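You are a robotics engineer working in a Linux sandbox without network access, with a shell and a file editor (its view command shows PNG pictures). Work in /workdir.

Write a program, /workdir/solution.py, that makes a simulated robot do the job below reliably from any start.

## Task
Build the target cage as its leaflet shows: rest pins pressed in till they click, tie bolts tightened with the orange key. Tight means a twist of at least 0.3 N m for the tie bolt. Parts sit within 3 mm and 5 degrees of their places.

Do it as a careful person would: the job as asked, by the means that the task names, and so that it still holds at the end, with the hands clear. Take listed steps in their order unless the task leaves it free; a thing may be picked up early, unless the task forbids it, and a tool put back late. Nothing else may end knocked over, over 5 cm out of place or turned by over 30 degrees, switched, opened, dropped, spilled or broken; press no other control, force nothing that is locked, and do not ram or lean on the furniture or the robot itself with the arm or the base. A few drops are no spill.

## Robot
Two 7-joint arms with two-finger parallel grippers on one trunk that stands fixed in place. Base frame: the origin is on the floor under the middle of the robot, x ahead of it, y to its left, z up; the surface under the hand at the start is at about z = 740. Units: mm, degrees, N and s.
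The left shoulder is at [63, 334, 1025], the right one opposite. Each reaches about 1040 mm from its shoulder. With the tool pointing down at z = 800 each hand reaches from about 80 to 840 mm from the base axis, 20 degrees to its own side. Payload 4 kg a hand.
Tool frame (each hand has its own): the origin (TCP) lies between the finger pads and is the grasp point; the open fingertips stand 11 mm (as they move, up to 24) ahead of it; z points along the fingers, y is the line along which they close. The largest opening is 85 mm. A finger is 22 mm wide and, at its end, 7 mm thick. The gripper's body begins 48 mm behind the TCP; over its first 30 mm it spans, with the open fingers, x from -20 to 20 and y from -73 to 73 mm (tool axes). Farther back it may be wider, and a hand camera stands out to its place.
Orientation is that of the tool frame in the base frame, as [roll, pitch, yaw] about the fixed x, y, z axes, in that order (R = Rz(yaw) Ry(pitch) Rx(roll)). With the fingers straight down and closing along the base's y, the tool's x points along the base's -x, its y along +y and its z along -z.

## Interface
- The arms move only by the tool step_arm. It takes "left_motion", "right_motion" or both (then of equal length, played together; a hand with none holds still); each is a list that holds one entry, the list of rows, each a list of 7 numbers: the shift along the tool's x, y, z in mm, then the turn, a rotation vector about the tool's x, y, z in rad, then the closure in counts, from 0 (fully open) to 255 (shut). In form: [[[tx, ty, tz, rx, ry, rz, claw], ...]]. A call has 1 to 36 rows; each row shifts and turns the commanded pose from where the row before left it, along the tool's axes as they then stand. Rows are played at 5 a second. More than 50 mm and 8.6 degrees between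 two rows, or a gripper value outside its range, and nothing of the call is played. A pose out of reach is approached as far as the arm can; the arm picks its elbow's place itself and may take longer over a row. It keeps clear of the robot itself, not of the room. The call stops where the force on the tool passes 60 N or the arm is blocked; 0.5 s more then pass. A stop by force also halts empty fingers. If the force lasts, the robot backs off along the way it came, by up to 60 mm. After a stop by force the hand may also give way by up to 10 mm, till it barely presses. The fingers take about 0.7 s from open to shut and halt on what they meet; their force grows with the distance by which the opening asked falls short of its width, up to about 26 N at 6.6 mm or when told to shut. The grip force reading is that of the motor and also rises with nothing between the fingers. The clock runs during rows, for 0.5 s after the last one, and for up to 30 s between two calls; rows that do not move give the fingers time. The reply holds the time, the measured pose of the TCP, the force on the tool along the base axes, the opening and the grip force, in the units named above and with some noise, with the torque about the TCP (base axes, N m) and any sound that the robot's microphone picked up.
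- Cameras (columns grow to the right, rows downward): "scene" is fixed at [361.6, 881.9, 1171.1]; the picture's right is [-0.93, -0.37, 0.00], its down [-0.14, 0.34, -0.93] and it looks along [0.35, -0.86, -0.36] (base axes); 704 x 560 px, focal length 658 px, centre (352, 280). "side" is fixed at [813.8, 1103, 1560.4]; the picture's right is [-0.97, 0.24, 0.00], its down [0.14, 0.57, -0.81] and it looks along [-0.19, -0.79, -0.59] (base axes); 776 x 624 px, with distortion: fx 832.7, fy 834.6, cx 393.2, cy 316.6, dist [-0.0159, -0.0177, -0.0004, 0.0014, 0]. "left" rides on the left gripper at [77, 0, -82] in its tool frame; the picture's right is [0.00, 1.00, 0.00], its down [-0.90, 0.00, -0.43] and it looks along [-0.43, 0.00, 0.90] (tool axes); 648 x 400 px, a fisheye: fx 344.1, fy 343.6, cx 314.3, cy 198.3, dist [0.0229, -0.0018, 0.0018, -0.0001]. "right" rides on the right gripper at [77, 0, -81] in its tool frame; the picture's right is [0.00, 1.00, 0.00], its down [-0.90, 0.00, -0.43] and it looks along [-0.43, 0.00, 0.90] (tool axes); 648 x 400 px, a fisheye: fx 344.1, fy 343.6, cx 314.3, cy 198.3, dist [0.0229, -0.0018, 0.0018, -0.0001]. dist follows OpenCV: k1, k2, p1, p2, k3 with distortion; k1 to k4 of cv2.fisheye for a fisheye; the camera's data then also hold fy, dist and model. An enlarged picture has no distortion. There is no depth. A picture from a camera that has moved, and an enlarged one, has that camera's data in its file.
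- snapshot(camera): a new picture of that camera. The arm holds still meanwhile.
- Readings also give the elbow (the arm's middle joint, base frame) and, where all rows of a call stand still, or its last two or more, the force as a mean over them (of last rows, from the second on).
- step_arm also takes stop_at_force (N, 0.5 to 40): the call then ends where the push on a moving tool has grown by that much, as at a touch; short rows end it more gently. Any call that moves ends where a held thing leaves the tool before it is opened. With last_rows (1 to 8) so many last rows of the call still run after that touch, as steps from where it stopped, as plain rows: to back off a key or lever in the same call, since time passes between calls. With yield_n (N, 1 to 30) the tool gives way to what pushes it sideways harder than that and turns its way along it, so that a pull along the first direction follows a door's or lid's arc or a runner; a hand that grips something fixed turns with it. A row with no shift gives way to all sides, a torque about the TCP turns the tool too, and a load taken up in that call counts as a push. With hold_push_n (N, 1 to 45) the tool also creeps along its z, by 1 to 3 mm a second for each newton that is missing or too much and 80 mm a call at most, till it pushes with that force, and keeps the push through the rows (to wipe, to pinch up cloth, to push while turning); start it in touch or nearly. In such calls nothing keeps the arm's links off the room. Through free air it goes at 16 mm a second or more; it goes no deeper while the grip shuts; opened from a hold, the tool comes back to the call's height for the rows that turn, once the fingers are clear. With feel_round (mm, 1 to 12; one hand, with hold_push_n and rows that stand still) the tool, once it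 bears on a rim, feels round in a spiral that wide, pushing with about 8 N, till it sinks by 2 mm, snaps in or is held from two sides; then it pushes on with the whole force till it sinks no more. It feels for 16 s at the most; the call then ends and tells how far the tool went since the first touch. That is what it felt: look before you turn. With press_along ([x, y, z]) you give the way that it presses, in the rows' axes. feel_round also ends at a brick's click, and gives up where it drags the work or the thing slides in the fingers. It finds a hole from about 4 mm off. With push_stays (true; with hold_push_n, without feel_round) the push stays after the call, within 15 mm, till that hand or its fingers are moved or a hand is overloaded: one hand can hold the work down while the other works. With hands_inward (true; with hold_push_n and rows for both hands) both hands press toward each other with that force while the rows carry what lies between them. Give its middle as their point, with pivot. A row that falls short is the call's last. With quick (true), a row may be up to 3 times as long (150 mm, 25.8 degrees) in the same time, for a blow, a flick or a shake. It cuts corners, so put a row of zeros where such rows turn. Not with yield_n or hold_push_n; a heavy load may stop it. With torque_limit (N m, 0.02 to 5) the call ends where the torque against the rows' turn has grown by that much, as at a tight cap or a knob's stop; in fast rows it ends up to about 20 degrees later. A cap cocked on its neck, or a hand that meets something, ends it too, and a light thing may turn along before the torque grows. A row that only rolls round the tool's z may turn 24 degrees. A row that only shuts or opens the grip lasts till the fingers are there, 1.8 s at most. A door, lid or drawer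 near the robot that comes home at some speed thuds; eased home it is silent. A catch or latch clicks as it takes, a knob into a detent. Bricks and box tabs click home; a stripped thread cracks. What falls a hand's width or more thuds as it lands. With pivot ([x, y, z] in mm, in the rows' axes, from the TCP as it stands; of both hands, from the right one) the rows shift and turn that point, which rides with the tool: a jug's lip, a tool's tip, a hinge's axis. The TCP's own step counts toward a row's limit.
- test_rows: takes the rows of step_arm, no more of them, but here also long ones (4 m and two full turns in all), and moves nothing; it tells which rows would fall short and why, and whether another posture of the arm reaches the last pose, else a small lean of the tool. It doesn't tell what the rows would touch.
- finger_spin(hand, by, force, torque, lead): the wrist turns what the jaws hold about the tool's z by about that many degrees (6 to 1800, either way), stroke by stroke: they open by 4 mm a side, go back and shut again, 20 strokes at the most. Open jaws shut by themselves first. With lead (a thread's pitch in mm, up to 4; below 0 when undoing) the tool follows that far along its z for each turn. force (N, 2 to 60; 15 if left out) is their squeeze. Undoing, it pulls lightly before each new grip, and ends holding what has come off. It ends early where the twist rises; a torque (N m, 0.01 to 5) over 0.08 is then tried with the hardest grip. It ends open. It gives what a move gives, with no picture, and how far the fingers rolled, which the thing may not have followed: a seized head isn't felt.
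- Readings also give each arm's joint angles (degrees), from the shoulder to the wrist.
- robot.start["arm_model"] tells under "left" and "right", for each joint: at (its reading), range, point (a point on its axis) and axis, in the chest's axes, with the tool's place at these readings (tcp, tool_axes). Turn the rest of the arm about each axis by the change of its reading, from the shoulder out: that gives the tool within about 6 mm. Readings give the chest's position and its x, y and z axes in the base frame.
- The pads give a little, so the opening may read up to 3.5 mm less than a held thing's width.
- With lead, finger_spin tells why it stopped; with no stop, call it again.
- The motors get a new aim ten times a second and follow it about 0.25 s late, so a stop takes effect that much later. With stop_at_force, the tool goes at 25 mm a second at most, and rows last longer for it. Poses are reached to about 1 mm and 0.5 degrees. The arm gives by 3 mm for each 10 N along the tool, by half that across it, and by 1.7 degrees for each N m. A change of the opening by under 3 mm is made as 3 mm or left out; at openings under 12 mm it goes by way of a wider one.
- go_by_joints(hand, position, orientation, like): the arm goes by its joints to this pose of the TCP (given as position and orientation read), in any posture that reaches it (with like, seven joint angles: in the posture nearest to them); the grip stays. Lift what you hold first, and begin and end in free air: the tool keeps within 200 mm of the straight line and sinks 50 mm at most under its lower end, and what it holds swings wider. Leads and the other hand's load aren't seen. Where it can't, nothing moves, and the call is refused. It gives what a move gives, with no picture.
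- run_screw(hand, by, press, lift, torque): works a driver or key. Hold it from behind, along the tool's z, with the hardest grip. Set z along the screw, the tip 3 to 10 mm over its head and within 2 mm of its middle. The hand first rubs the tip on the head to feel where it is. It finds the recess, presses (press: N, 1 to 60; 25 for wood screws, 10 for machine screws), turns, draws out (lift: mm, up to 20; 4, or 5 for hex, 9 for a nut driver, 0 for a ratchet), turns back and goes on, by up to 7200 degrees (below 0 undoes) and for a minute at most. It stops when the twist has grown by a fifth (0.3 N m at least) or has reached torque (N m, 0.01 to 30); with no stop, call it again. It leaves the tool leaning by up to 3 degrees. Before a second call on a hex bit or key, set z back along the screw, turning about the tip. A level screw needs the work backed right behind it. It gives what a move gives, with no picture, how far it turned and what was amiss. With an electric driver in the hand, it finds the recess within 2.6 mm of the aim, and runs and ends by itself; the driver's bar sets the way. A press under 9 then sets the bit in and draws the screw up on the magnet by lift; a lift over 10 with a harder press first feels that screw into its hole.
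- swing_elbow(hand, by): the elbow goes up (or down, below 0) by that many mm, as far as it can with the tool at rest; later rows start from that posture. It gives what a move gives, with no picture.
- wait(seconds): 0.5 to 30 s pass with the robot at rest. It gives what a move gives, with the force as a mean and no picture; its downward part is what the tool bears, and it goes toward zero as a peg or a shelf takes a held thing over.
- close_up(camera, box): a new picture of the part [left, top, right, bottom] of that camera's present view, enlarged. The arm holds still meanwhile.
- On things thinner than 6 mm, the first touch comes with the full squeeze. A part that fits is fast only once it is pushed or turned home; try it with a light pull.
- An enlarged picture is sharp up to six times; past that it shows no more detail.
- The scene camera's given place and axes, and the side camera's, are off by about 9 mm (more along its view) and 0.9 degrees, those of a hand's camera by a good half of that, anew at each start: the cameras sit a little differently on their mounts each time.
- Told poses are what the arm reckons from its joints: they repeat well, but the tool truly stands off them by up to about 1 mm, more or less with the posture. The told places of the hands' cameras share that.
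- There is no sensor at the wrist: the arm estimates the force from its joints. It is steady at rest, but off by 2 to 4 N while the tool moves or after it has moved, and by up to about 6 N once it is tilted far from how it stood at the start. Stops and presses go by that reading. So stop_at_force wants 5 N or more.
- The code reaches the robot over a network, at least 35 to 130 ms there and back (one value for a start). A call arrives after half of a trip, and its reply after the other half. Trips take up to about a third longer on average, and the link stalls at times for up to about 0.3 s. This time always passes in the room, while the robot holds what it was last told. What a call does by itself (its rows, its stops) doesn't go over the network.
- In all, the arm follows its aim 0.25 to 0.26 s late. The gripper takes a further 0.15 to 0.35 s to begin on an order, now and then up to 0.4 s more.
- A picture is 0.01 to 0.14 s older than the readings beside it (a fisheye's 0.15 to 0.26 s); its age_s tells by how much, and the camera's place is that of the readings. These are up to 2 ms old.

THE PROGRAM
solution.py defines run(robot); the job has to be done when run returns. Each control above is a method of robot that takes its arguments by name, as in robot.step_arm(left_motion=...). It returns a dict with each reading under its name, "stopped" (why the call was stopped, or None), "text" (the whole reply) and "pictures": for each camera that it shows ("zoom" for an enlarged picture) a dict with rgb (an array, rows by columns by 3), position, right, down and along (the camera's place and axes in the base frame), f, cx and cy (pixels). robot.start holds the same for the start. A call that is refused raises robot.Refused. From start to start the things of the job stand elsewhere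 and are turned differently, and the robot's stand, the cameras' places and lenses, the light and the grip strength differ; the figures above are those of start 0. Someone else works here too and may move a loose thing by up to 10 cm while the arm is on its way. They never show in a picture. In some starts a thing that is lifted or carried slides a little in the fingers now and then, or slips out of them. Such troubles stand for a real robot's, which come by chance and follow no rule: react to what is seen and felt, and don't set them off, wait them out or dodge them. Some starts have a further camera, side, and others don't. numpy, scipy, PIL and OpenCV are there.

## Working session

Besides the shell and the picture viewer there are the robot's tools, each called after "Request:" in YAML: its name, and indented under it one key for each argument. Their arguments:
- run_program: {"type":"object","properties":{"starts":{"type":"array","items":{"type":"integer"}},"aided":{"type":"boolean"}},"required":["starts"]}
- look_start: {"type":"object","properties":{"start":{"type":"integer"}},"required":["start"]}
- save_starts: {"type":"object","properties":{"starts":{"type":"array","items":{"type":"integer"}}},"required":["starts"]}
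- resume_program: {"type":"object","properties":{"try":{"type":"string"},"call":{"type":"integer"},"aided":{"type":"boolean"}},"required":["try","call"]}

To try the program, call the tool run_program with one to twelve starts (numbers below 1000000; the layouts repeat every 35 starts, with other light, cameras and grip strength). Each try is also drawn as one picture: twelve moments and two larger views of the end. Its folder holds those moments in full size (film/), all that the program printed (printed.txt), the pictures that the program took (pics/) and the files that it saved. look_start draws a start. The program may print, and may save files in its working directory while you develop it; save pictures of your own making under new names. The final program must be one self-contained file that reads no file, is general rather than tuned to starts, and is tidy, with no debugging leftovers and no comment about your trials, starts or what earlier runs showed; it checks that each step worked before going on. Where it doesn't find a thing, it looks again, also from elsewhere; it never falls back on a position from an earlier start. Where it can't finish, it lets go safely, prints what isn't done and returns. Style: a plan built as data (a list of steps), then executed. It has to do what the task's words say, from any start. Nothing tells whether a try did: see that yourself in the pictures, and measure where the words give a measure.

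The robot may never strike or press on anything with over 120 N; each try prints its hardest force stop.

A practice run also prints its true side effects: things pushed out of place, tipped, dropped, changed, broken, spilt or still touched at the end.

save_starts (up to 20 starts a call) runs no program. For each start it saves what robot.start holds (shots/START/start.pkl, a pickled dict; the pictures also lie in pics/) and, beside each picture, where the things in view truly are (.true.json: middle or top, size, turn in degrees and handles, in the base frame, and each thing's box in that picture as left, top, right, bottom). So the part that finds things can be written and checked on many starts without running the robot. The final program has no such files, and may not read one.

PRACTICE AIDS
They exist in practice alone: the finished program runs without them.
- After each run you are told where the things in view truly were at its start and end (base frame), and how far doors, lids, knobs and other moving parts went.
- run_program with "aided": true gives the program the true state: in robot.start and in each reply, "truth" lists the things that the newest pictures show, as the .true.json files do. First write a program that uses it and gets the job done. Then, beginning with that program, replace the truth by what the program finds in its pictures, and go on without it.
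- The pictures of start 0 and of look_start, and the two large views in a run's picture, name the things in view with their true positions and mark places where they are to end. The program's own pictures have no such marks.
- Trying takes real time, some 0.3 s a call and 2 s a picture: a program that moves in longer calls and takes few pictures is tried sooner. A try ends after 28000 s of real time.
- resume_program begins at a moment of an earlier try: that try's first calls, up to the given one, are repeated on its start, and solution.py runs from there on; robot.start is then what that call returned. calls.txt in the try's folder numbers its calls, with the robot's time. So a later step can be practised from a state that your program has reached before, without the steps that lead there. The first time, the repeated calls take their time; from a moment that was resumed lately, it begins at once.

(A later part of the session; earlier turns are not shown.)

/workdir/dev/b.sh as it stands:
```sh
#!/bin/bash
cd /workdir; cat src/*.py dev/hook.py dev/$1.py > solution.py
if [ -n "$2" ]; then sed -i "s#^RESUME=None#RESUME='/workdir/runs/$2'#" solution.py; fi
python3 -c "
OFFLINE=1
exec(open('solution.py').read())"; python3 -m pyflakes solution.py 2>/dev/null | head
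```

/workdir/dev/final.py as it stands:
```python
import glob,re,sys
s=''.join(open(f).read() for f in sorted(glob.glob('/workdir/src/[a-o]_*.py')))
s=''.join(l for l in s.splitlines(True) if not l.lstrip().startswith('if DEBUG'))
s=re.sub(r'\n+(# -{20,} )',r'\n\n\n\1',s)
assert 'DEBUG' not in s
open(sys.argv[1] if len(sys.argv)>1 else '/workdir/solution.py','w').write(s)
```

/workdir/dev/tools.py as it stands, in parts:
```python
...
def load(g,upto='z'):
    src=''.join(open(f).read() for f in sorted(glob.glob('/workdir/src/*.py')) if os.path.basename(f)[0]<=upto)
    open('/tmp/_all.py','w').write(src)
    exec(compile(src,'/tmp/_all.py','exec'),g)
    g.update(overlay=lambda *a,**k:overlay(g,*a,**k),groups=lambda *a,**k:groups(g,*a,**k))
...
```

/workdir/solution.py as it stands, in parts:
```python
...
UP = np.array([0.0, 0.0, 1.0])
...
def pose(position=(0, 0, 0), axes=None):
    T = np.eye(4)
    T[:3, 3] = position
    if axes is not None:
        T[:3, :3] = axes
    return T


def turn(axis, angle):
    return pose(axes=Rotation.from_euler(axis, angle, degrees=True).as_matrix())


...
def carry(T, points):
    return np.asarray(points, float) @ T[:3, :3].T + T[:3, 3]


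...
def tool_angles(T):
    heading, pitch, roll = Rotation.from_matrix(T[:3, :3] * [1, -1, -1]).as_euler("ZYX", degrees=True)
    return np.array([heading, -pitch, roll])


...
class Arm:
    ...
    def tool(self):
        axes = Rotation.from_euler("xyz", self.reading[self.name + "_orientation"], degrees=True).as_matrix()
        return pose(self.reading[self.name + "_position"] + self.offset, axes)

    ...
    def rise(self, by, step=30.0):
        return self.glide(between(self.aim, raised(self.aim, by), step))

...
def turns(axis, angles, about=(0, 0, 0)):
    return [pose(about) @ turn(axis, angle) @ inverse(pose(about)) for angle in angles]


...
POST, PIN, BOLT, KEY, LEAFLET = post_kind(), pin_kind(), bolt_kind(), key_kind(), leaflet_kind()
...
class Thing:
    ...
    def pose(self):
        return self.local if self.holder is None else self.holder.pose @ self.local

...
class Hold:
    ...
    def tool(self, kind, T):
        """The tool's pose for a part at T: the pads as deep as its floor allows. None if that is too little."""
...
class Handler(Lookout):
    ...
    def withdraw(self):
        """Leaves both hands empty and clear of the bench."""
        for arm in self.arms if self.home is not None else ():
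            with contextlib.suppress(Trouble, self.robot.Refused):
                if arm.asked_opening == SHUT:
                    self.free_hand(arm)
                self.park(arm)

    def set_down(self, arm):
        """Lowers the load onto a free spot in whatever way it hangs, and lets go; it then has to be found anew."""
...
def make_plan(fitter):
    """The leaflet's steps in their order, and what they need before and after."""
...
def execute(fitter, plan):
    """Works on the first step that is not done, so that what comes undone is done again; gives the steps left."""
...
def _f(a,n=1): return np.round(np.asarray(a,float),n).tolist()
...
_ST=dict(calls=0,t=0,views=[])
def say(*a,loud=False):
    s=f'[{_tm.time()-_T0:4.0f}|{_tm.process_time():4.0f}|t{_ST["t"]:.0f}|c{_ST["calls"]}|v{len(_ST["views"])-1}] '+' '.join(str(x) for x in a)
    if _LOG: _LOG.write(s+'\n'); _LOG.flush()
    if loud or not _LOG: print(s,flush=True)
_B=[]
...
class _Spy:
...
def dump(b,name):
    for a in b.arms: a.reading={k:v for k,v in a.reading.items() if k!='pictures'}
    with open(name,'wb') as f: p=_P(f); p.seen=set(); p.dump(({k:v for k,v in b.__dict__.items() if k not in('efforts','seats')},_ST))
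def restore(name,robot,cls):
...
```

```bash
cd /workdir; cat src/n_fitting.py src/o_plan.py src/l_sliding.py
```

```text
# ---------------------------------------------------------------- building and tightening

KEY_TIP = np.array([0.0, 0.0, -KEY_LENGTH])
KEY_STRAIN = 0.72       # the most at which an arm can still turn the key plumb
KEY_TURNS = (0, 30, -45)     # from straight ahead, for one try after another
THREAD_PITCH = 1.25
TIGHT, FIRM = 0.36, 0.5     # N m: the least twist that counts, with a margin for the reading, and the twist aimed at
KEY_STIFFNESS, KEY_PLAY = 0.18, 6.0     # N m a degree; degrees


def key_strains(arm, tops):
    """How hard it is for the arm to hold the key plumb on bolt heads at these points."""
    ahead = level(azimuth(tops - arm.shoulder))
    tools = np.zeros((*tops.shape[:-1], 4, 4))
    tools[..., :3, 0], tools[..., :3, 2], tools[..., :3, 3] = ahead, -UP, tops + UP * (KEY_LENGTH + 14)
    return arm.strain(tools)


def rolled(arm, angle):
    """The arm's aim, turned about the shaft of the key that it holds."""
    tip = pose(carry(arm.held, KEY_TIP))
    return arm.aim @ tip @ turn("z", angle) @ inverse(tip)


class Fitter(Rescuer):
    """Does the steps of the job, one move at a time."""

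    def occupant(self, k):
        return self.bench.occupant(self.bench.the(PLATE), self.seats[k][1])

    def is_seated(self, k):
        return self.occupant(k) is not None and self.occupant(k).seated

    def install(self, k):
        """One more move toward having a part home in seat k; what has fallen onto the plate goes first."""
        kind, places = self.seats[k][0], self.places(k)
        for stray in self.strays():
            if stray.kind is kind and not self.occupant(k) and self.carry_out(self.move_toward(stray, places)):
                return
            middle = self.bench.the(PLATE).pose[None, :3, 3]
            if self.clear_away(stray, middle) or self.slide_away(stray) or self.open_cage(stray):
                return
        if self.occupant(k):
            self.confirm(self.occupant(k), places)
        elif not self.carry_out(self.next_move(k)):
            self.get_at([thing for thing in self.bench.loose() if thing.kind is kind], places)

    def confirm(self, thing, places):
        """Looks from close by at a part that was merely found in its seat; a pin is set in anew, to hear it click."""
        plate, local = min(places, key=lambda place: np.linalg.norm(twist_between(place[1], thing.local)[3:]))
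        move = next(filter(self.can_do, self.options(thing, [(plate, local)], 30)), None)
        if move is None:
            raise Trouble(f"the {thing.kind.name} in the cage is out of reach")
        if thing.kind is PIN:
            self.carry_out((move, places))
        else:
            self.go(move.arm, hover_over(thing.kind, thing.pose, move.take), move.opening)
            self.inspect(move.arm, thing, local)

    def bring_plate_in_reach(self):
        """One more move toward that: a part out of the plate's way, or the slide itself."""
        plate, loose = self.bench.the(PLATE), [thing for thing in self.bench.loose() if not thing.holder]
        shifts = np.array([length * level(angle) for length in range(10, 130, 10) for angle in np.arange(0.0, 360, 15)])
        costs = 2 * self.reach_costs(shifts) + np.linalg.norm(shifts, axis=1) / 25
        goals = [shifted(plate.pose, shifts[k]) for k in np.argsort(costs)[:np.isfinite(costs).sum()]]
        for poses in itertools.islice(slides(self.bench, goals, self.home, loose), 1):
            points = place_points(poses, PLATE.shape.skin(9.0)).reshape(-1, 3)[::3]
            if any(self.clear_away(thing, points) for thing in loose if gap_to(thing, points) < 15):
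                return
        self.must_slide_cage(goals)

    def key_takes(self, arm):
        """Ways for the arm to draw the key from the rack with the fingers plumb."""
        key = self.bench.the(KEY)
        places = [(key.holder, key.local)]
        return list(itertools.islice(moves(self.bench, [(arm, 0.0)], key, places, tilts=[0.0]), 4))

    def key_is_home(self):
        return any(key.holder is self.bench.the(RACK) for key in self.bench.all(KEY))

    def stow_key(self):
        key, places = self.bench.the(KEY), free_holes(self.bench, KEY)
        if self.active.load is key:
            self.put(self.active, places)
        elif not self.carry_out(self.move_toward(key, places)):
            self.get_at([key], places)

    def bring_near(self, bolt, arms):
        """Slides the cage to where one of the arms reaches this bolt, and as many of the other slack ones as may be."""
        plate = self.bench.the(PLATE)
        ways = list(itertools.product(np.arange(0.0, 360, 8), np.arange(15.0, 300, 15), range(-45, 46, 15)))
        goals = np.array([shifted(plate.pose, level(angle) * length) @ turn("z", spin) for angle, length, spin in ways])
        slack = np.array([other.local[:3, 3] for other in [bolt, *self.bench.all(BOLT)] if not other.tight])
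        tops = place_points(goals, slack)
        strains = np.array([key_strains(arm, tops) for arm in arms]).reshape(len(arms), *tops.shape[:2])
        costs = np.sum(5 * (strains > KEY_STRAIN - 0.1), 2) + 3 * np.minimum(strains, 1).max(2) ** 2
        costs = np.where(strains[..., 0] < KEY_STRAIN - 0.06, costs, np.inf).min(0, initial=np.inf)
        costs += [length / 80 + abs(spin) / 30 for _, length, spin in ways]
        self.must_slide_cage(goals[np.argsort(costs)[:np.isfinite(costs).sum()]])

    def is_tight(self, k):
        return self.occupant(k) is not None and self.occupant(k).tight

    def tighten(self, k):
        """One more move toward having the bolt in seat k tight."""
        bolt, key = self.occupant(k), self.bench.the(KEY)
        top = bolt.pose[None, :3, 3]
        if self.active.load is key and key_strains(self.active, top)[0] < KEY_STRAIN:
            return self.turn_key(self.active, bolt)
        if not self.key_is_home():
            return self.stow_key()
        takes = {arm: ways for arm in self.usable if (ways := self.key_takes(arm))}
        slack = np.array([other.pose[:3, 3] for other in self.bench.all(BOLT) if not other.tight])
        for arm in sorted(takes, key=lambda arm: np.minimum(key_strains(arm, slack), 2).sum()):
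            if key_strains(arm, top)[0] < KEY_STRAIN - 0.02:
                self.call_on(arm)
                if arm.is_wound:
                    self.unwind(arm)
                if move := next(filter(self.can_do, takes[arm]), None):
                    return self.take(move)
        return self.bring_near(bolt, list(takes))

    def set_key(self, arm, bolt):
        """Brings the key's tip just over the bolt's head. False if the key has slid or swung in the fingers."""
        def over(top, height):
            tool = tool_pose((0, 0, 0), azimuth(top - arm.shoulder) + KEY_TURNS[bolt.misses % len(KEY_TURNS)])
            return shifted(tool, top + UP * height - carry(tool @ arm.held, KEY_TIP))

        if arm.is_flipped:
            self.unwind(arm)
        self.focus = bolt.pose[:3, 3]
        sight = over(self.focus, 14)
        if distance(sight, arm.aim) < 25:
            arm.rise(max(0.0, sight[2, 3] - arm.aim[2, 3]))
            arm.glide(between(arm.aim, sight, 45, 8, arm.heading(arm.aim, present=True), arm.heading(sight)))
        else:
            self.go(arm, sight)
        points = np.vstack([around(KEY, arm.tool @ arm.held), self.focus + 20 * level(np.arange(0.0, 360, 45))])
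        views, seen = self.study(arm, points, bolt.holder, bolt)
        prior, screens = spread(1.5, 0.7, 0.5, 5), self.bench.screens([bolt])
        fit = fit_shape(BOLT.shape, seen @ bolt.local, views[:1], prior, 3.0, screens)
        if DEBUG: DEBUG("bolt", fit.merit, fit.count, fit.pose[:3, 3] - (seen @ bolt.local)[:3, 3], "tip", carry(arm.held, KEY_TIP), off_plumb(arm.held))
        tip = carry(arm.held, KEY_TIP)
        if np.linalg.norm(tip[:2]) > 4 or tip[2] > KEY_LENGTH + 18 or off_plumb(arm.held) > 4:
            return False
        arm.glide(between(arm.aim, over((fit.pose if fit.merit > 0.3 else seen @ bolt.local)[:3, 3], 6)))
        return True

    def try_bolt(self, arm):
        """With the key in the bolt: turns on in small steps, as far as the grip allows; gives the twist borne."""
        arm.creep(raised(arm.aim, -10), TOUCH)
        opening, twists = arm.opening, [0.0] * 4
        for _ in range(25):
            arm.play([rolled(arm, 2.0)])
            twists.append(arm.twist)
            if DEBUG: DEBUG("roll", arm.twist, arm.opening - opening, arm.force, twist_between(arm.aim, arm.tool)[[2, 5]] * (1, 57.3), arm.reading[arm.name + "_joint angles"][6], arm.reading["stopped"] or "", arm.heard)
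            if np.mean(twists[-2:]) > FIRM or arm.opening > opening + 1.5 or arm.reading["stopped"]:
                borne = np.mean(twists[-2:])
                break
        else:
            borne = np.mean(twists[-5:])
        wound_up = max(borne, twists[-1], 0) / KEY_STIFFNESS + 2.6 * max(arm.opening - opening - 0.3, 0)
        arm.play([rolled(arm, -share * (wound_up + KEY_PLAY / 2)) for share in (0.5, 1.0)])
        return borne

    def draw_key(self, arm, bolt):
        """Out of the bolt's head, rocking it so that it can't bind; a look then shows if the cage has stayed down."""
        start = arm.aim
        for middle in (0, -2.5, 2.5):
            arm.glide([raised(rolled(arm, middle + 2 * (-1) ** (k // 2)), 0.5 * k + 0.1 * max(k - 10, 0) ** 2)
                       for k in range(18)])
            with contextlib.suppress(Trouble):
                return self.study(arm, around(KEY, arm.tool @ arm.held), bolt.holder, bolt)
            arm.creep(start, TOUCH)
        raise Trouble("the key does not come out of the bolt")

    def turn_key(self, arm, bolt):
        if not self.set_key(arm, bolt):
            return self.stow_key()
        reply = arm.take_reading(self.robot.run_screw(hand=arm.name, by=1500, press=10, lift=5, torque=0.45), 1.0)
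        if DEBUG: DEBUG("screw", reply["text"].replace("\n", " | "))
        self.check_load(arm)
        sunk = reply.get("turned", 0) / 360 * THREAD_PITCH
        bolt.local = raised(bolt.local, -min(sunk, bolt.local[2, 3] - BOLT_SEATS[0][2, 3] + BOLT_TRAVEL))
        if reply["stopped"] and "no recess" not in reply["stopped"]:
            bolt.tight = self.try_bolt(arm) > TIGHT
            return self.draw_key(arm, bolt)
        arm.rise(12, 4)
        bolt.misses += bool(reply["stopped"])
        if reply["stopped"] and bolt.misses % len(KEY_TURNS) == 0:
            raise Trouble("the key does not find the bolt's recess")


# ---------------------------------------------------------------- the plan

@dataclass
class Step:
    title: str
    is_done: callable
    advance: callable       # one move toward being done
    moves_left: int = 30
    troubles_left: int = 10


def make_plan(fitter):
    """The leaflet's steps in their order, and what they need before and after."""
    numbers = itertools.count()
    pins, lower_posts, long_bars, upper_posts, short_bars, bolts = ([next(numbers) for _ in seats] for _, seats in CAGE)

    def for_each(seats, title, is_done=fitter.is_seated, advance=fitter.install):
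        return [Step(f"{title} ({n} of {len(seats)})", functools.partial(is_done, k), functools.partial(advance, k))
                for n, k in enumerate(seats, 1)]

    return [
        Step("find all things", fitter.has_surveyed, fitter.survey, troubles_left=3),
        Step("take stock after a surprise", lambda: fitter.is_sure, fitter.take_stock, moves_left=80, troubles_left=4),
        *for_each(pins, "press in a rest pin"),
        Step("bring the plate within reach", fitter.plate_is_in_reach, fitter.bring_plate_in_reach),
        *for_each(lower_posts, "stand a lower post"),
        *for_each(long_bars, "lay a long bar"),
        *for_each(upper_posts, "stand an upper post"),
        *for_each(short_bars, "lay a short bar"),
        *for_each(bolts, "drop in a tie bolt"),
        *for_each(bolts, "tighten a tie bolt", fitter.is_tight, fitter.tighten),
        Step("put the key back", fitter.key_is_home, fitter.stow_key),
        Step("slide the cage back", fitter.cage_is_home, fitter.slide_cage_home),
    ]


def execute(fitter, plan):
    """Works on the first step that is not done, so that what comes undone is done again; gives the steps left."""
    while step := next((step for step in plan if not step.is_done()), None):
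        if not step.moves_left or not step.troubles_left:
            return [other for other in plan if not (fitter.has_surveyed() and other.is_done())]
        step.moves_left -= 1
        if DEBUG: DEBUG("step", step.title, fitter)
        try:
            step.advance()
        except Exception as trouble:    # whatever went wrong, the bench is looked over before the work goes on
            print(f"{step.title}: {trouble}")
            if DEBUG: DEBUG("trouble", trouble)
            step.troubles_left -= 1
            fitter.is_sure = False
    return []


def run(robot):
    fitter = Fitter(robot)
    left = execute(fitter, make_plan(fitter))
    fitter.withdraw()
    if left:
        print("Not done: " + "; ".join(step.title for step in left))
    else:
        print("The cage is built and its bolts are tight.")


# ---------------------------------------------------------------- sliding the cage

def sweep(start, goal):
    """The poses through which the plate slides."""
    twist = twist_between(start, goal)
    count = int(max(distance(start, goal) / 5, np.degrees(abs(twist[5])))) + 2
    return np.array([twisted(start, s * twist) for s in np.linspace(0, 1, count)])


def haul(poses):
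    """The rows' poses for a sweep: brisk, since slack posts creep round under the pull, and eased off at the end."""
    shares = (1 - np.cos(np.linspace(0, np.pi, len(poses) // 5 + 3)[1:])) / 2
    return poses[[*np.round(shares * (len(poses) - 1)).astype(int), -2]]


def slides(bench, goals, home, without=()):
    """The sweeps to those of the goals that the cage can slide to without meeting anything or leaving the table."""
    plate = bench.the(PLATE)
    relief = bench.relief([*bench.family(plate), *without])
    for goal in goals:
        if bench.overhang(goal[:3, 3]) < -30:
            poses = sweep(plate.pose, goal)
            points = place_points(poses, PLATE.shape.skin(9.0))
            snug = np.array([min(distance(T, home), distance(T, plate.pose)) < 40 for T in poses])
            heights = np.where(snug[:, None], relief.height(points, 0), relief.height(points, 2))
            if heights[1:].max() < bench.table + 1:
                yield poses


class Slider(Chooser):
    """Slides the cage over the table, to bring it within reach and back again."""

    def hold_for_slide(self, poses):
        """A move that takes the cage by a bar, or the bare plate by a pin, and follows these poses; or None."""
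        steps, options = poses[np.linspace(0, len(poses) - 1, 9).astype(int)] @ inverse(poses[0]), []
        surroundings, cage = self.relief(self.bench.family(self.bench.the(PLATE))), self.bench.cage()
        for handle in [thing for thing in cage if thing.kind in (LONG_BAR, SHORT_BAR)] or cage:
            relief = self.relief([handle])
            for hold, take, _ in ways_to_take(handle.kind, handle.pose):
                off_middle = 3 * hold.grip.cost + np.linalg.norm(handle.local[:2, 3]) / 22
                room = room_cost(relief, take, hold.grip.width, TAKE_PLAY) + off_middle
                if np.isfinite(room) and surroundings.gap(place_points(steps @ take, hand_points(40)), 1).min() > 0:
                    options += [Move(cost + room + posture_costs(arm, steps @ take, 50).max(), arm, handle, hold,
                                     take, None, steps[-1] @ take, hold.grip.width + TAKE_PLAY)
                                for arm, cost in self.arm_costs()]
        for move in sorted((move for move in options if np.isfinite(move.cost)), key=lambda move: move.cost)[:12]:
            hover = hover_over(move.thing.kind, move.thing.pose, move.take)
            onward = [*(steps @ move.take), raised(move.put, 50)]
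            if not self.is_bad(move) and self.can_reach(move.arm, hover, move.opening, onward):
                return move
        return None

    def slide_cage(self, goals, without=()):
        """Slides the cage over the table to one of the first goals that it can; False if there is none."""
        plate = self.bench.the(PLATE)
        for poses in itertools.islice(slides(self.bench, goals, self.home, without), 0, 40, 4):
            if move := self.hold_for_slide(poses):
                break
        else:
            return False
        arm, handle, start = move.arm, move.thing, plate.pose
        if DEBUG: DEBUG("slide", arm.name, handle.kind.name, move.hold.grip.point, move.hold.tilt, move.cost, twist_between(start, poses[-1]) * (1, 1, 1, 57.3, 57.3, 57.3))
        if self.grasp(move):
            before, arm.load = arm.tool, None
            arm.play(list(haul(poses) @ inverse(start) @ arm.aim))
            if DEBUG: DEBUG("slid", arm.force, arm.reading["stopped"], twist_between(arm.aim, arm.tool) * (1, 1, 1, 57.3, 57.3, 57.3))
            moved = arm.tool @ inverse(before) @ start
            plate.pose, arm.load = upright((*moved[:2, 3], start[2, 3]), yaw_of(moved)), handle
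            self.focus = plate.pose[:3, 3]
            arm.play([arm.tool])
            self.let_go(arm)
            check_fixture(self.bench, plate, [arm.look()])
            self.study(arm, around(handle.kind, handle.pose), plate, None)
        return True

    def must_slide_cage(self, goals):
        if not self.slide_cage(goals):
            raise Trouble("there is no way to slide the cage")

    def reach_costs(self, shifts):
        """For each shift of the plate, the cost of the posture for the bar that is then hardest to put."""
        costs = []
        for k, (kind, seat) in enumerate(self.seats):
            if kind in (LONG_BAR, SHORT_BAR):
                relief = Relief(self.bench.table, self.outlook(k).cage())
                tools = [tool for hold, tool, _ in ways_to_take(kind, self.bench.the(PLATE).pose @ seat)
                         if hold.grip.cost < 1.5 and room_cost(relief, tool, hold.grip.width, RELEASE_PLAY) < np.inf]
                tools = np.array([pose(shift) for shift in shifts])[:, None] @ np.array(tools)
                costs.append(np.min([posture_costs(arm, tools, 55).min(1) for arm in self.usable], 0))
        return np.max(costs, 0)

    def plate_is_in_reach(self):
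        is_built_on = any(thing.kind is not PIN for thing in self.bench.cage())
        return is_built_on or np.isfinite(self.reach_costs(np.zeros((1, 3)))[0])

    def cage_is_home(self):
        return not differ(self.bench.the(PLATE).pose, self.home, 20, 8)

    def slide_cage_home(self):
        plate = self.bench.the(PLATE)
        goals = [shifted(self.home, level(angle) * length) for length in (0, 4, 8, 12)
                 for angle in np.arange(0.0, 360, 45)]
        goals += [shifted(T, level(angle) * length) for T in sweep(self.home, plate.pose)[:-8:4]
                  for length in (0, 15, 30) for angle in np.arange(0.0, 360, 45)]
        self.must_slide_cage(goals)
```

```bash
cd /workdir; cat dev/hook.py; cat dev/e9.py; ls runs/027_start73 | head -50; ls runs/032_start110 | head -60
```

```text
import pickle as _pk, time as _tm, io as _io
_T0=_tm.time()
def _f(a,n=1): return np.round(np.asarray(a,float),n).tolist()
_LOG=open('log.txt','w') if 'OFFLINE' not in globals() else None
_ST=dict(calls=0,t=0,views=[])
def say(*a,loud=False):
    s=f'[{_tm.time()-_T0:4.0f}|{_tm.process_time():4.0f}|t{_ST["t"]:.0f}|c{_ST["calls"]}|v{len(_ST["views"])-1}] '+' '.join(str(x) for x in a)
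    if _LOG: _LOG.write(s+'\n'); _LOG.flush()
    if loud or not _LOG: print(s,flush=True)
_B=[]
def _dbg(k,*a):
    if k=='seat':
        arm,c,T,d=a; say('seat',arm.name,_f(c[:3,3]),_f(np.degrees(twist_between(np.eye(4),c)[3:]),2),'plate',_f(T[:3,3]),_f(yaw_of(T)),_f(lean(T),2),'off',_f(arm.offset),_f(d))
    elif k=='sight': a[0].merit<.9 and say('sight %.2f'%a[0].merit,a[0].count,_f(a[0].pose[:3,3]))
    elif k=='step': _ST['b']=None; _B[:]=[a[1]]; dump(a[1],f'ck{_ST["calls"]}.pkl'); say('STEP',a[0])
    elif k=='ck': dump(_B[0],f'ck{_ST["calls"]}.pkl'); say('CK')
    elif k=='check' and a[2]>.7: pass
    elif k=='trouble':
        say('TROUBLE',a[0],'' if isinstance(a[0],Trouble) else 'EXC '+''.join(__import__('traceback').format_exception(a[0]))); _B.append(1)
        _ST['troubles']=_ST.get('troubles',0)+1
        if _ST['troubles']>MAXT: raise Trouble('dev stop')
    elif isinstance(k,str):
        if len(a)>2 and isinstance(a[-2],Shape):
            sh,T=a[-2:]; a=a[:-2]; n=len(_ST['views'])-1
            if k!='holder': _ST.setdefault('fits',[]).append((n-(k=='inspect' and _ST.get('two',0)==n),k,a[0],T))
            else: _ST['two']=n; _ST.setdefault('fits',[]).append((n,k,(a[0],[(x.name,l) for x,l in _B[0].bench.contents(_B[0].bench.the(_KINDS[a[0]]))]),T))
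            c=carry(T,(sh.hull.max(0)+sh.hull.min(0))/2 if k!='holder' else (0,0,-7)); tr=[t for t in _ST.get('truth',[]) if np.linalg.norm(t['centre']-c)<25]
            if tr:
                t=min(tr,key=lambda t:np.linalg.norm(t['centre']-c)); a=(*a,'| err',_f(c-t['centre']),t['yaw'],t['tilt'])
        say(k,*[_f(x,2) if isinstance(x,(np.ndarray,float,np.floating)) else x for x in a])
DEBUG=_dbg
_look=Arm.look
def look(self,points=None):
    v=_look(self,points); _ST['views'].append((self.name,v.pose,v.screens[0][1],self.opening,_ST['calls'])); return v
Arm.look=look
_review=review
def review(bench,views,outward,thorough):
    _review(bench,views,outward,thorough); say('review',len(views),thorough,{k.name:bench.missing(k) for k in (RACK,LEAFLET,STAND,*PARTS) if bench.missing(k)})
_KINDS={k.name:k for k in (PLATE,RACK,STAND,TRAY,LEAFLET,UNSEEN,*PARTS)}
class _Spy:
    def __init__(s,r): s._r=r; s.start=r.start; s.Refused=r.Refused
    def __getattr__(s,n):
        f=getattr(s._r,n)
        def g(*a,**k):
            _ST['calls']+=1; r=f(*a,**k); _ST['t']=r.get('t',_ST['t'])
            if r.get('truth'): _ST['truth']=r['truth']['things'] if isinstance(r['truth'],dict) else r['truth']
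            if r.get('heard') or (r.get('stopped') and 'stop_at_force' not in k): say('  !',n,r.get('heard'),r.get('stopped'))
            if n=='test_rows' and 'every row is in reach' not in r['text']: say('  test_rows:',r['text'][:130].replace('\n',' | '))
            return r
        return g
class _P(_pk.Pickler):
    def persistent_id(s,o):
        if isinstance(o,Kind): return ('kind',o.name)
        if isinstance(o,_Spy): return ('robot',)
        if isinstance(o,View): return ('view',{k:v for k,v in o.__dict__.items() if k in('pose','focal','centre','lens','size')})
        if isinstance(o,Thing) : return ('thing',id(o),o.__dict__) if id(o) not in s.seen and not s.seen.add(id(o)) else ('thing',id(o),None)
        if isinstance(o,(Arm,Bench)): return ('obj',type(o).__name__,id(o),o.__dict__ if id(o) not in s.seen and not s.seen.add(id(o)) else None)
def dump(b,name):
    for a in b.arms: a.reading={k:v for k,v in a.reading.items() if k!='pictures'}
    with open(name,'wb') as f: p=_P(f); p.seen=set(); p.dump(({k:v for k,v in b.__dict__.items() if k not in('efforts','seats')},_ST))
def restore(name,robot,cls):
    objs={}
    class U(_pk.Unpickler):
        def persistent_load(s,i):
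            if i[0]=='kind': return _KINDS[i[1]]
            if i[0]=='robot': return robot
            if i[0]=='view': v=View.__new__(View); v.__dict__.update(i[1]); v.screens=[]; return v
            c,k,d=(Thing,i[1],i[2]) if i[0]=='thing' else (globals()[i[1]],i[2],i[3])
            o=objs.setdefault(k,c.__new__(c))
            if d is not None: o.__dict__.update(d)
            return o
    d,st=U(open(name,'rb')).load(); b=cls.__new__(cls); b.__dict__.update(d); b.efforts={}; b.__dict__.pop('seats',0); b.__dict__.setdefault('is_sure',True); b.bench.__dict__.setdefault('border',ConvexHull(np.vstack(b.bench.ground)[:,:2]).equations if getattr(b.bench,'ground',0) else None); _ST.update(st); return b
def run(robot):
    robot=_Spy(robot)
    b=restore(RESUME,robot,Fitter) if RESUME else Fitter(robot)
    if RESUME: _ST['troubles']=0
    try:
        left=execute(b,make_plan(b))
        if left: say('GIVE UP',left[0].title,loud=True)
        b.withdraw()
    except Trouble as t: say('GIVE UP',t,loud=True)
    finally: dump(b,'bench.pkl'); say('end',loud=True)
RESUME=None
MAXT=14
bench.pkl
calls.txt
ck0.pkl
ck103.pkl
ck126.pkl
ck148.pkl
ck171.pkl
ck188.pkl
ck219.pkl
ck238.pkl
ck257.pkl
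ck276.pkl
ck295.pkl
ck314.pkl
ck333.pkl
ck358.pkl
ck388.pkl
ck407.pkl
ck430.pkl
ck449.pkl
ck472.pkl
ck493.pkl
ck514.pkl
ck537.pkl
ck554.pkl
ck567.pkl
ck578.pkl
ck585.pkl
ck601.pkl
ck608.pkl
ck615.pkl
ck631.pkl
ck638.pkl
ck652.pkl
ck659.pkl
ck673.pkl
ck684.pkl
film
film.png
log.txt
pics
printed.txt
solution.py
bench.pkl
calls.txt
ck0.pkl
ck1018.pkl
ck109.pkl
ck1101.pkl
ck1187.pkl
ck126.pkl
ck1261.pkl
ck1274.pkl
ck1355.pkl
ck149.pkl
ck172.pkl
ck196.pkl
ck224.pkl
ck243.pkl
ck262.pkl
ck281.pkl
ck291.pkl
ck305.pkl
ck330.pkl
ck358.pkl
ck377.pkl
ck396.pkl
ck415.pkl
ck434.pkl
ck453.pkl
ck468.pkl
ck481.pkl
ck500.pkl
ck521.pkl
ck542.pkl
ck563.pkl
ck584.pkl
ck599.pkl
ck610.pkl
ck617.pkl
ck631.pkl
ck638.pkl
ck655.pkl
ck662.pkl
ck669.pkl
ck741.pkl
ck749.pkl
ck764.pkl
ck771.pkl
ck778.pkl
ck814.pkl
ck879.pkl
ck90.pkl
film
film.png
log.txt
pics
printed.txt
solution.py
```

```bash
cd /workdir; grep -n "def turns" -A3 src/*.py; grep -n "c578\|c567\|c585" runs/027_start73/log.txt | head; cat > dev/e11.py <<'EOF'
RESUME=None
MAXT=14
def run(robot):
    robot=_Spy(robot)
    b=restore(RESUME,robot,Fitter)
    _ST['troubles']=0; _B[:]=[b]
    try:
        arm=b.active
        say('load',arm.load and arm.load.kind.name,arm.has_by_head,loud=True)
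        arm.rise(60)
        b.set_down(arm)
        say('set down',_f(arm.tool[:3,3]),_f(tool_angles(arm.tool)),loud=True)
        left=execute(b,make_plan(b))
        if left: say('GIVE UP',left[0].title,loud=True)
        b.withdraw()
    except Trouble as t: say('GIVE UP',t,loud=True)
    finally: dump(b,'bench.pkl'); say('end',loud=True)
EOF
dev/b.sh e11 027_start73/ck578.pkl; tail -22 solution.py | head -5
python3 - <<'EOF'
OFFLINE=1
exec(open('/workdir/solution.py').read())
held=pose((0,0,5))@turn('x',180)
for spun in held @ turns("z", (-30, -15, 15, 30)):
    print(spun.shape, np.ptp(carry(spun, POST.shape.hull)[:, 1]))
EOF
```

```text
src/e_bench.py:57:def turns(axis, angles, about=(0, 0, 0)):
src/e_bench.py-58-    return [pose(about) @ turn(axis, angle) @ inverse(pose(about)) for angle in angles]
src/e_bench.py-59-
src/e_bench.py-60-
214:[1748|  85|t792|c567|v139] review 4 False {}
215:[1748|  85|t792|c567|v139] STEP tighten a tie bolt (1 of 4)
219:[1777|  86|t818|c578|v140] STEP tighten a tie bolt (1 of 4)
225:[1986|  87|t887|c585|v142] STEP tighten a tie bolt (1 of 4)
            c,k,d=(Thing,i[1],i[2]) if i[0]=='thing' else (globals()[i[1]],i[2],i[3])
            o=objs.setdefault(k,c.__new__(c))
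            if d is not None: o.__dict__.update(d)
            return o
    d,st=U(open(name,'rb')).load(); b=cls.__new__(cls); b.__dict__.update(d); b.efforts={}; b.__dict__.pop('seats',0); b.__dict__.setdefault('is_sure',True); b.bench.__dict__.setdefault('border',ConvexHull(np.vstack(b.bench.ground)[:,:2]).equations if getattr(b.bench,'ground',0) else None); _ST.update(st); return b
(4, 4) 25.380000000000006
(4, 4) 24.51519747121656
(4, 4) 24.515197471216553
(4, 4) 25.380000000000006
```

Request:
resume_program:
  try: "027_start73"
  call: 578

```text
start 73: the program ran to its end; ended at 1585 s after 182 calls; force stops 0; side effects: none; picture: runs/033_start73/film.png
truly, at the start (base frame, mm): cage base plate middle [693.0, 63.0, 747.0], turned -85.0 degrees; hexagon post middle [479.0, 272.0, 770.0], turned -131.0 degrees; hexagon post middle [436.0, -65.0, 770.0], turned 34.0 degrees; hexagon post middle [666.0, 199.0, 770.0], turned -88.0 degrees; hexagon post middle [524.0, 180.0, 770.0], turned 128.0 degrees; hexagon post middle [467.0, 213.0, 770.0], turned 169.0 degrees; hexagon post middle [777.0, 228.0, 760.0], turned -90.0 degrees; hexagon post middle [540.0, 354.0, 760.0], turned -32.0 degrees; hexagon post middle [799.0, 367.0, 770.0], turned 95.0 degrees; long cage bar middle [459.0, 79.0, 748.0], turned -89.0 degrees; short cage bar middle [579.0, -19.0, 748.0], turned -101.0 degrees; long cage bar middle [526.0, 34.0, 748.0], turned -87.0 degrees; short cage bar middle [577.0, 98.0, 748.0], turned -95.0 degrees; tie bolt middle [644.0, -126.0, 814.0], turned -83.0 degrees; tie bolt middle [652.0, -190.0, 814.0], turned -83.0 degrees; tie bolt middle [704.0, -119.0, 814.0], turned -83.0 degrees
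truly, at the end (base frame, mm): cage base plate middle [686.0, 62.0, 747.0], turned -86.0 degrees; hexagon post middle [644.0, 139.0, 776.0], turned -101.0 degrees; hexagon post middle [656.0, -20.0, 776.0], turned 26.0 degrees; hexagon post middle [728.0, -15.0, 776.0], turned -85.0 degrees; hexagon post middle [717.0, 145.0, 837.0], turned 153.0 degrees; hexagon post middle [656.0, -20.0, 837.0], turned 153.0 degrees; hexagon post middle [644.0, 140.0, 837.0], turned 151.0 degrees; hexagon post middle [728.0, -15.0, 837.0], turned 155.0 degrees; hexagon post middle [717.0, 145.0, 776.0], turned 155.0 degrees; long cage bar middle [723.0, 65.0, 807.0], turned -86.0 degrees; short cage bar middle [692.0, -17.0, 868.0], turned -175.0 degrees; long cage bar middle [650.0, 59.0, 807.0], turned -86.0 degrees; short cage bar middle [680.0, 142.0, 868.0], turned -176.0 degrees; tie bolt middle [645.0, 139.0, 815.0], turned -67.0 degrees; tie bolt middle [728.0, -15.0, 815.0], turned -94.0 degrees; tie bolt middle [716.0, 145.0, 815.0], turned -66.0 degrees
[ 998|   1|t818|c578|v140] load key True
[1011|   2|t831|c585|v140] set down [710.0, -39.4, 856.0] [52.5, 54.9, -0.2]
[2781|  32|t1584|c760|v186] end
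```

```bash
cd /workdir; cut -c1-220 runs/033_start73/log.txt | grep -v roll | head -70; ls runs/033_start73/film
```

```text
[ 998|   1|t818|c578|v140] load key True
[1011|   2|t831|c585|v140] set down [710.0, -39.4, 856.0] [52.5, 54.9, -0.2]
[1011|   2|t831|c585|v140] STEP take stock after a surprise
[1033|   7|t845|c598|v144] review 4 False {'key': 1}
[1040|  14|t845|c598|v144] review 4 True {}
[1040|  14|t845|c598|v144] STEP tighten a tie bolt (1 of 4)
[1050|  14|t858|c602|v145] take key right 55.0 0.96 191 [-1.13, -0.77, -0.09, -0.68, 1.19, -0.51]
[1055|  14|t864|c605|v145] grip 16.1 [-0.53, 0.01, -0.73]
[1064|  15|t870|c609|v146] tip 0.81 63 0.84 0.67 64
[1064|  15|t870|c609|v146] both 64 63 0.84 64
[1064|  15|t870|c609|v146] load key 0.83 64 [-0.28, 0.65, 0.11, 0.02, -0.11, 0.01]
[1066|  15|t870|c610|v147] holder rack 0.89 444 513 [0.32, 1.22, -0.33] 7.03 0.04
[1072|  15|t876|c612|v147] lower 26.0 -0.42 -0.42 [0.58, 0.17] [1.0, 2.0, 5.9] 
[1078|  15|t879|c617|v149] holder rack 0.9 371 420 [-0.16, 0.36, -0.31] 6.97 0.04
[1078|  15|t879|c617|v149] inspect key 0.86 125 [1.33, -1.73, -0.06, -0.09, 0.07, 0.21]
[1078|  15|t879|c617|v149] STEP tighten a tie bolt (1 of 4)
[1081|  15|t881|c621|v150] take key right 0.0 0.88 102 [-0.01, -1.3, -0.41, 0.23, 0.2, 0.03]
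[1086|  15|t886|c624|v150] grip 16.1 [0.78, -0.08, -0.39]
[1088|  15|t889|c625|v150] STEP tighten a tie bolt (1 of 4)
[1093|  16|t892|c628|v151] tip 0.79 73 0.51 0.5 39
[1093|  16|t892|c628|v151] load key 0.79 73 [-1.39, 0.5, 1.06, -0.0, -0.0, 0.0]
[1095|  16|t892|c629|v152] holder plate 0.68 1309 2056 [0.63, -0.27, 0.07] -84.26 0.02
[1095|  16|t892|c629|v152] bolt 0.47 52 [-0.53, 0.1, 0.05] tip [-1.37, 0.5, 91.73] 0.1
[1275|  16|t956|c631|v152]   ! run_screw None the bit has found no recess
[1275|  16|t956|c631|v152] screw t: 956.5 | left_position: [424.6, 635.5, 1079.3] | left_orientation: [-180.0, 0.1, 39.9] | left_force: [-1.6, 1.1, -0.6] | left_mean force: [-1.78, 1.21, -0.45] | left_torque: [-0.29, -0.
[1279|  16|t958|c632|v152] STEP tighten a tie bolt (1 of 4)
[1288|  16|t963|c635|v153] tip 0.77 70 0.59 0.53 45
[1288|  16|t963|c635|v153] load key 0.77 70 [0.27, 0.14, -0.03, 0.0, 0.0, -0.01]
[1290|  17|t963|c636|v154] holder plate 0.73 1201 1679 [-0.74, 0.03, 0.01] -84.31 0.02
[1290|  17|t963|c636|v154] bolt 0.53 56 [0.06, 0.17, 0.03] tip [-1.1, 0.64, 91.7] 0.1
[1452|  17|t1028|c638|v154]   ! run_screw None the bit has found no recess
[1452|  17|t1028|c638|v154] screw t: 1027.5 | left_position: [424.5, 635.6, 1079.3] | left_orientation: [-180.0, 0.1, 39.9] | left_force: [-0.8, 1.7, -0.4] | left_mean force: [-1.66, 1.19, -0.44] | left_torque: [-0.41, -
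[1455|  17|t1029|c639|v154] STEP tighten a tie bolt (1 of 4)
[1461|  17|t1033|c642|v155] tip 0.91 83 0.8 0.69 61
[1461|  17|t1033|c642|v155] both 86 83 0.79 60
[1461|  17|t1033|c642|v155] load key 0.95 86 [0.93, 0.03, -1.68, -0.09, 1.99, -0.02]
[1463|  18|t1033|c643|v156] holder plate 0.64 1183 1727 [-0.12, -0.44, 0.12] -84.2 0.03
[1463|  18|t1033|c643|v156] bolt 0.5 49 [-0.22, 0.21, 0.05] tip [2.82, 0.81, 89.97] 1.89
[1612|  18|t1097|c645|v156] screw t: 1096.7 | left_position: [424.6, 635.6, 1079.3] | left_orientation: [-180.0, 0.1, 39.9] | left_force: [-0.5, 0.1, 0.2] | left_torque: [-0.03, -0.15, 0.16] | left_grip_width: 21.6 | lef
[1614|  18|t1098|c646|v156] STEP tighten a tie bolt (1 of 4)
[1622|  18|t1103|c649|v157] tip 0.87 79 0.86 0.69 65
[1622|  19|t1103|c649|v157] both 79 79 0.84 64
[1622|  19|t1103|c649|v157] load key 0.87 79 [0.15, -0.02, -0.04, 0.02, 0.06, 0.01]
[1624|  19|t1103|c650|v158] holder plate 0.62 1036 1601 [0.17, 0.09, 0.1] -84.09 0.02
[1624|  19|t1103|c650|v158] bolt 0.78 75 [0.04, 0.15, 0.08] tip [3.05, 0.77, 89.92] 1.95
[1679|  19|t1126|c652|v158]   ! run_screw None the twist has grown
[1679|  19|t1126|c652|v158] screw t: 1126.0 | left_position: [424.5, 635.5, 1079.3] | left_orientation: [-180.0, 0.1, 39.9] | left_force: [0.0, -0.1, -0.1] | left_torque: [0.03, -0.11, 0.27] | left_grip_width: 21.6 | lef
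[1719|  20|t1138|c662|v159] tip 0.84 77 0.58 0.55 36
[1719|  20|t1138|c662|v159] load key 0.84 77 [-0.17, -0.15, 0.35, 0.0, 0.0, -0.0]
[1721|  20|t1138|c663|v160] holder plate 0.62 1117 1747 [-2.27, 1.34, 0.13] -85.83 0.04
[1721|  20|t1138|c663|v160] STEP tighten a tie bolt (2 of 4)
[1727|  21|t1142|c666|v161] tip 0.9 82 0.62 0.39 47
[1727|  21|t1142|c666|v161] load key 0.9 82 [0.15, 0.05, -0.36, 0.0, -0.0, 0.0]
[1730|  21|t1142|c667|v162] holder plate 0.65 1082 1737 [0.08, -0.16, -0.03] -85.7 0.04
[1730|  21|t1142|c667|v162] bolt 0.59 61 [0.18, -0.19, 0.05] tip [3.03, 0.67, 89.91] 1.95
[1872|  21|t1205|c669|v162] screw t: 1205.0 | left_position: [424.5, 635.6, 1079.3] | left_orientation: [-180.0, 0.1, 39.9] | left_force: [-0.5, -0.1, -0.5] | left_torque: [-0.2, -0.27, 0.16] | left_grip_width: 21.6 | le
[1874|  21|t1207|c670|v162] STEP tighten a tie bolt (2 of 4)
[1885|  22|t1212|c673|v163] tip 0.89 82 0.75 0.53 57
[1885|  22|t1212|c673|v163] load key 0.89 82 [0.19, 0.07, -0.15, 0.0, -0.0, 0.0]
[1887|  22|t1212|c674|v164] holder plate 0.67 1114 1740 [-0.05, -0.03, -0.0] -85.66 0.04
[1887|  22|t1212|c674|v164] bolt 0.54 59 [0.16, -0.14, 0.05] tip [3.22, 0.73, 89.76] 1.94
[1998|  22|t1262|c676|v164]   ! run_screw None the twist has grown
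[1998|  22|t1262|c676|v164] screw t: 1261.9 | left_position: [424.6, 635.5, 1079.3] | left_orientation: [-180.0, 0.1, 39.9] | left_force: [0.3, 1.2, 0.0] | left_torque: [-0.3, -0.15, 0.14] | left_grip_width: 21.6 | left_
[2030|  23|t1272|c684|v165] tip 0.86 79 0.61 0.58 46
[2030|  23|t1272|c684|v165] load key 0.86 79 [0.15, -0.1, 0.11, 0.0, 0.0, -0.0]
[2033|  23|t1272|c685|v166] holder plate 0.68 1461 2132 [0.23, -0.21, 0.06] -86.14 0.02
[2033|  23|t1272|c685|v166] STEP tighten a tie bolt (3 of 4)
[2039|  23|t1276|c688|v167] tip 0.86 79 0.82 0.61 62
[2039|  23|t1276|c688|v167] load key 0.86 79 [0.02, 0.01, -0.1, 0.0, -0.0, -0.0]
[2041|  24|t1276|c689|v168] holder plate 0.68 1057 1598 [0.06, 0.82, 0.13] -86.42 0.08
00_0s.png
01_41s.png
02_75s.png
03_170s.png
04_242s.png
05_337s.png
06_463s.png
07_637s.png
08_837s.png
09_1097s.png
10_1343s.png
11_1585s.png
```

View /workdir/runs/033_start73/film.png

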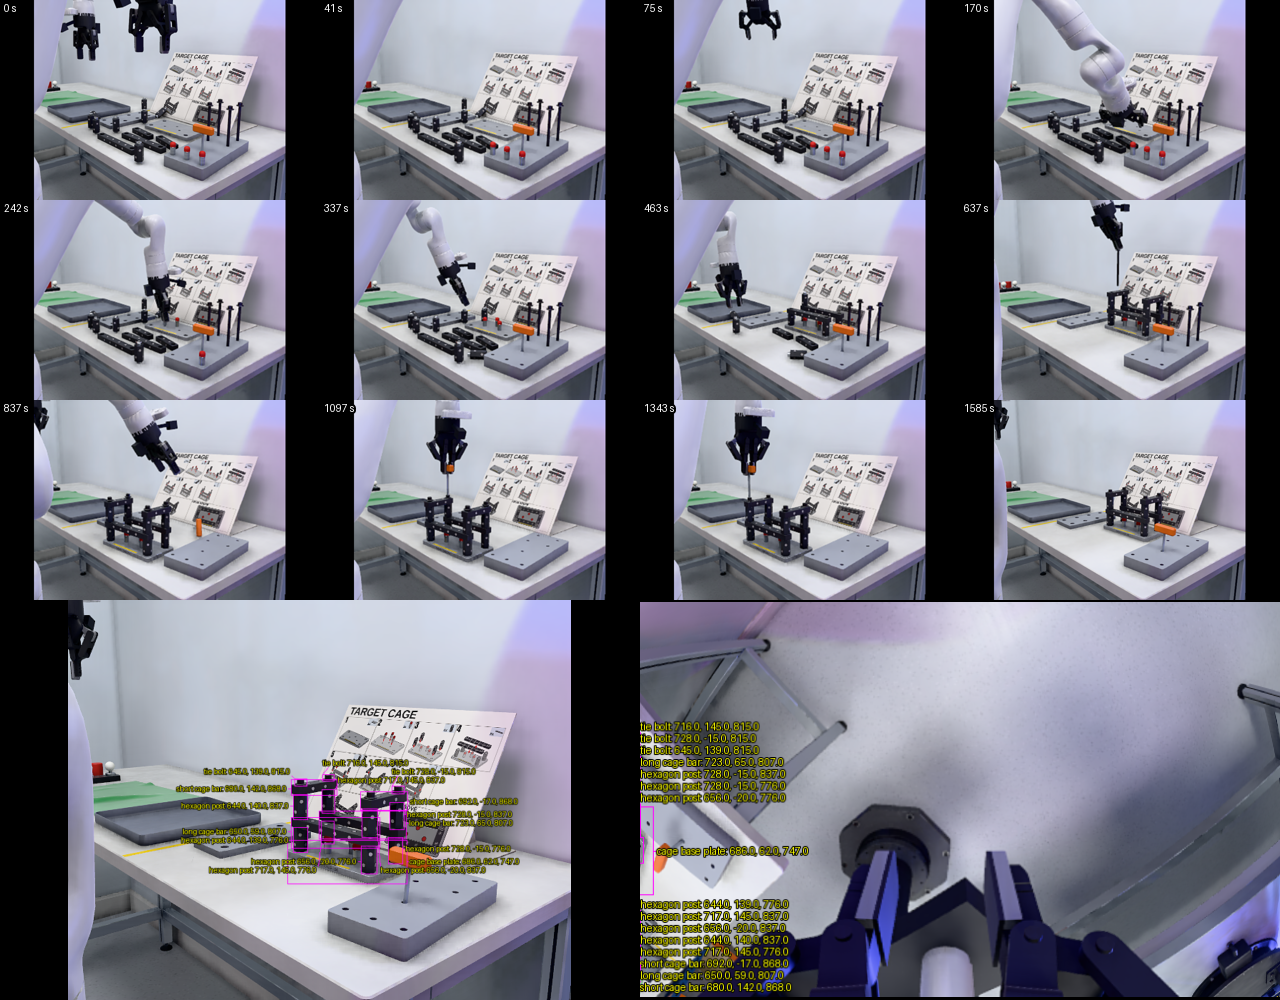

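```bash
cd /workdir; python3 dev/final.py; grep -n "DEBUG\|open(\|pickle" solution.py | head; wc -l solution.py; python3 -c "import solution; print('ok')"; cp solution.py dev/final_v1.py
```

```text
3054 solution.py
ok
```

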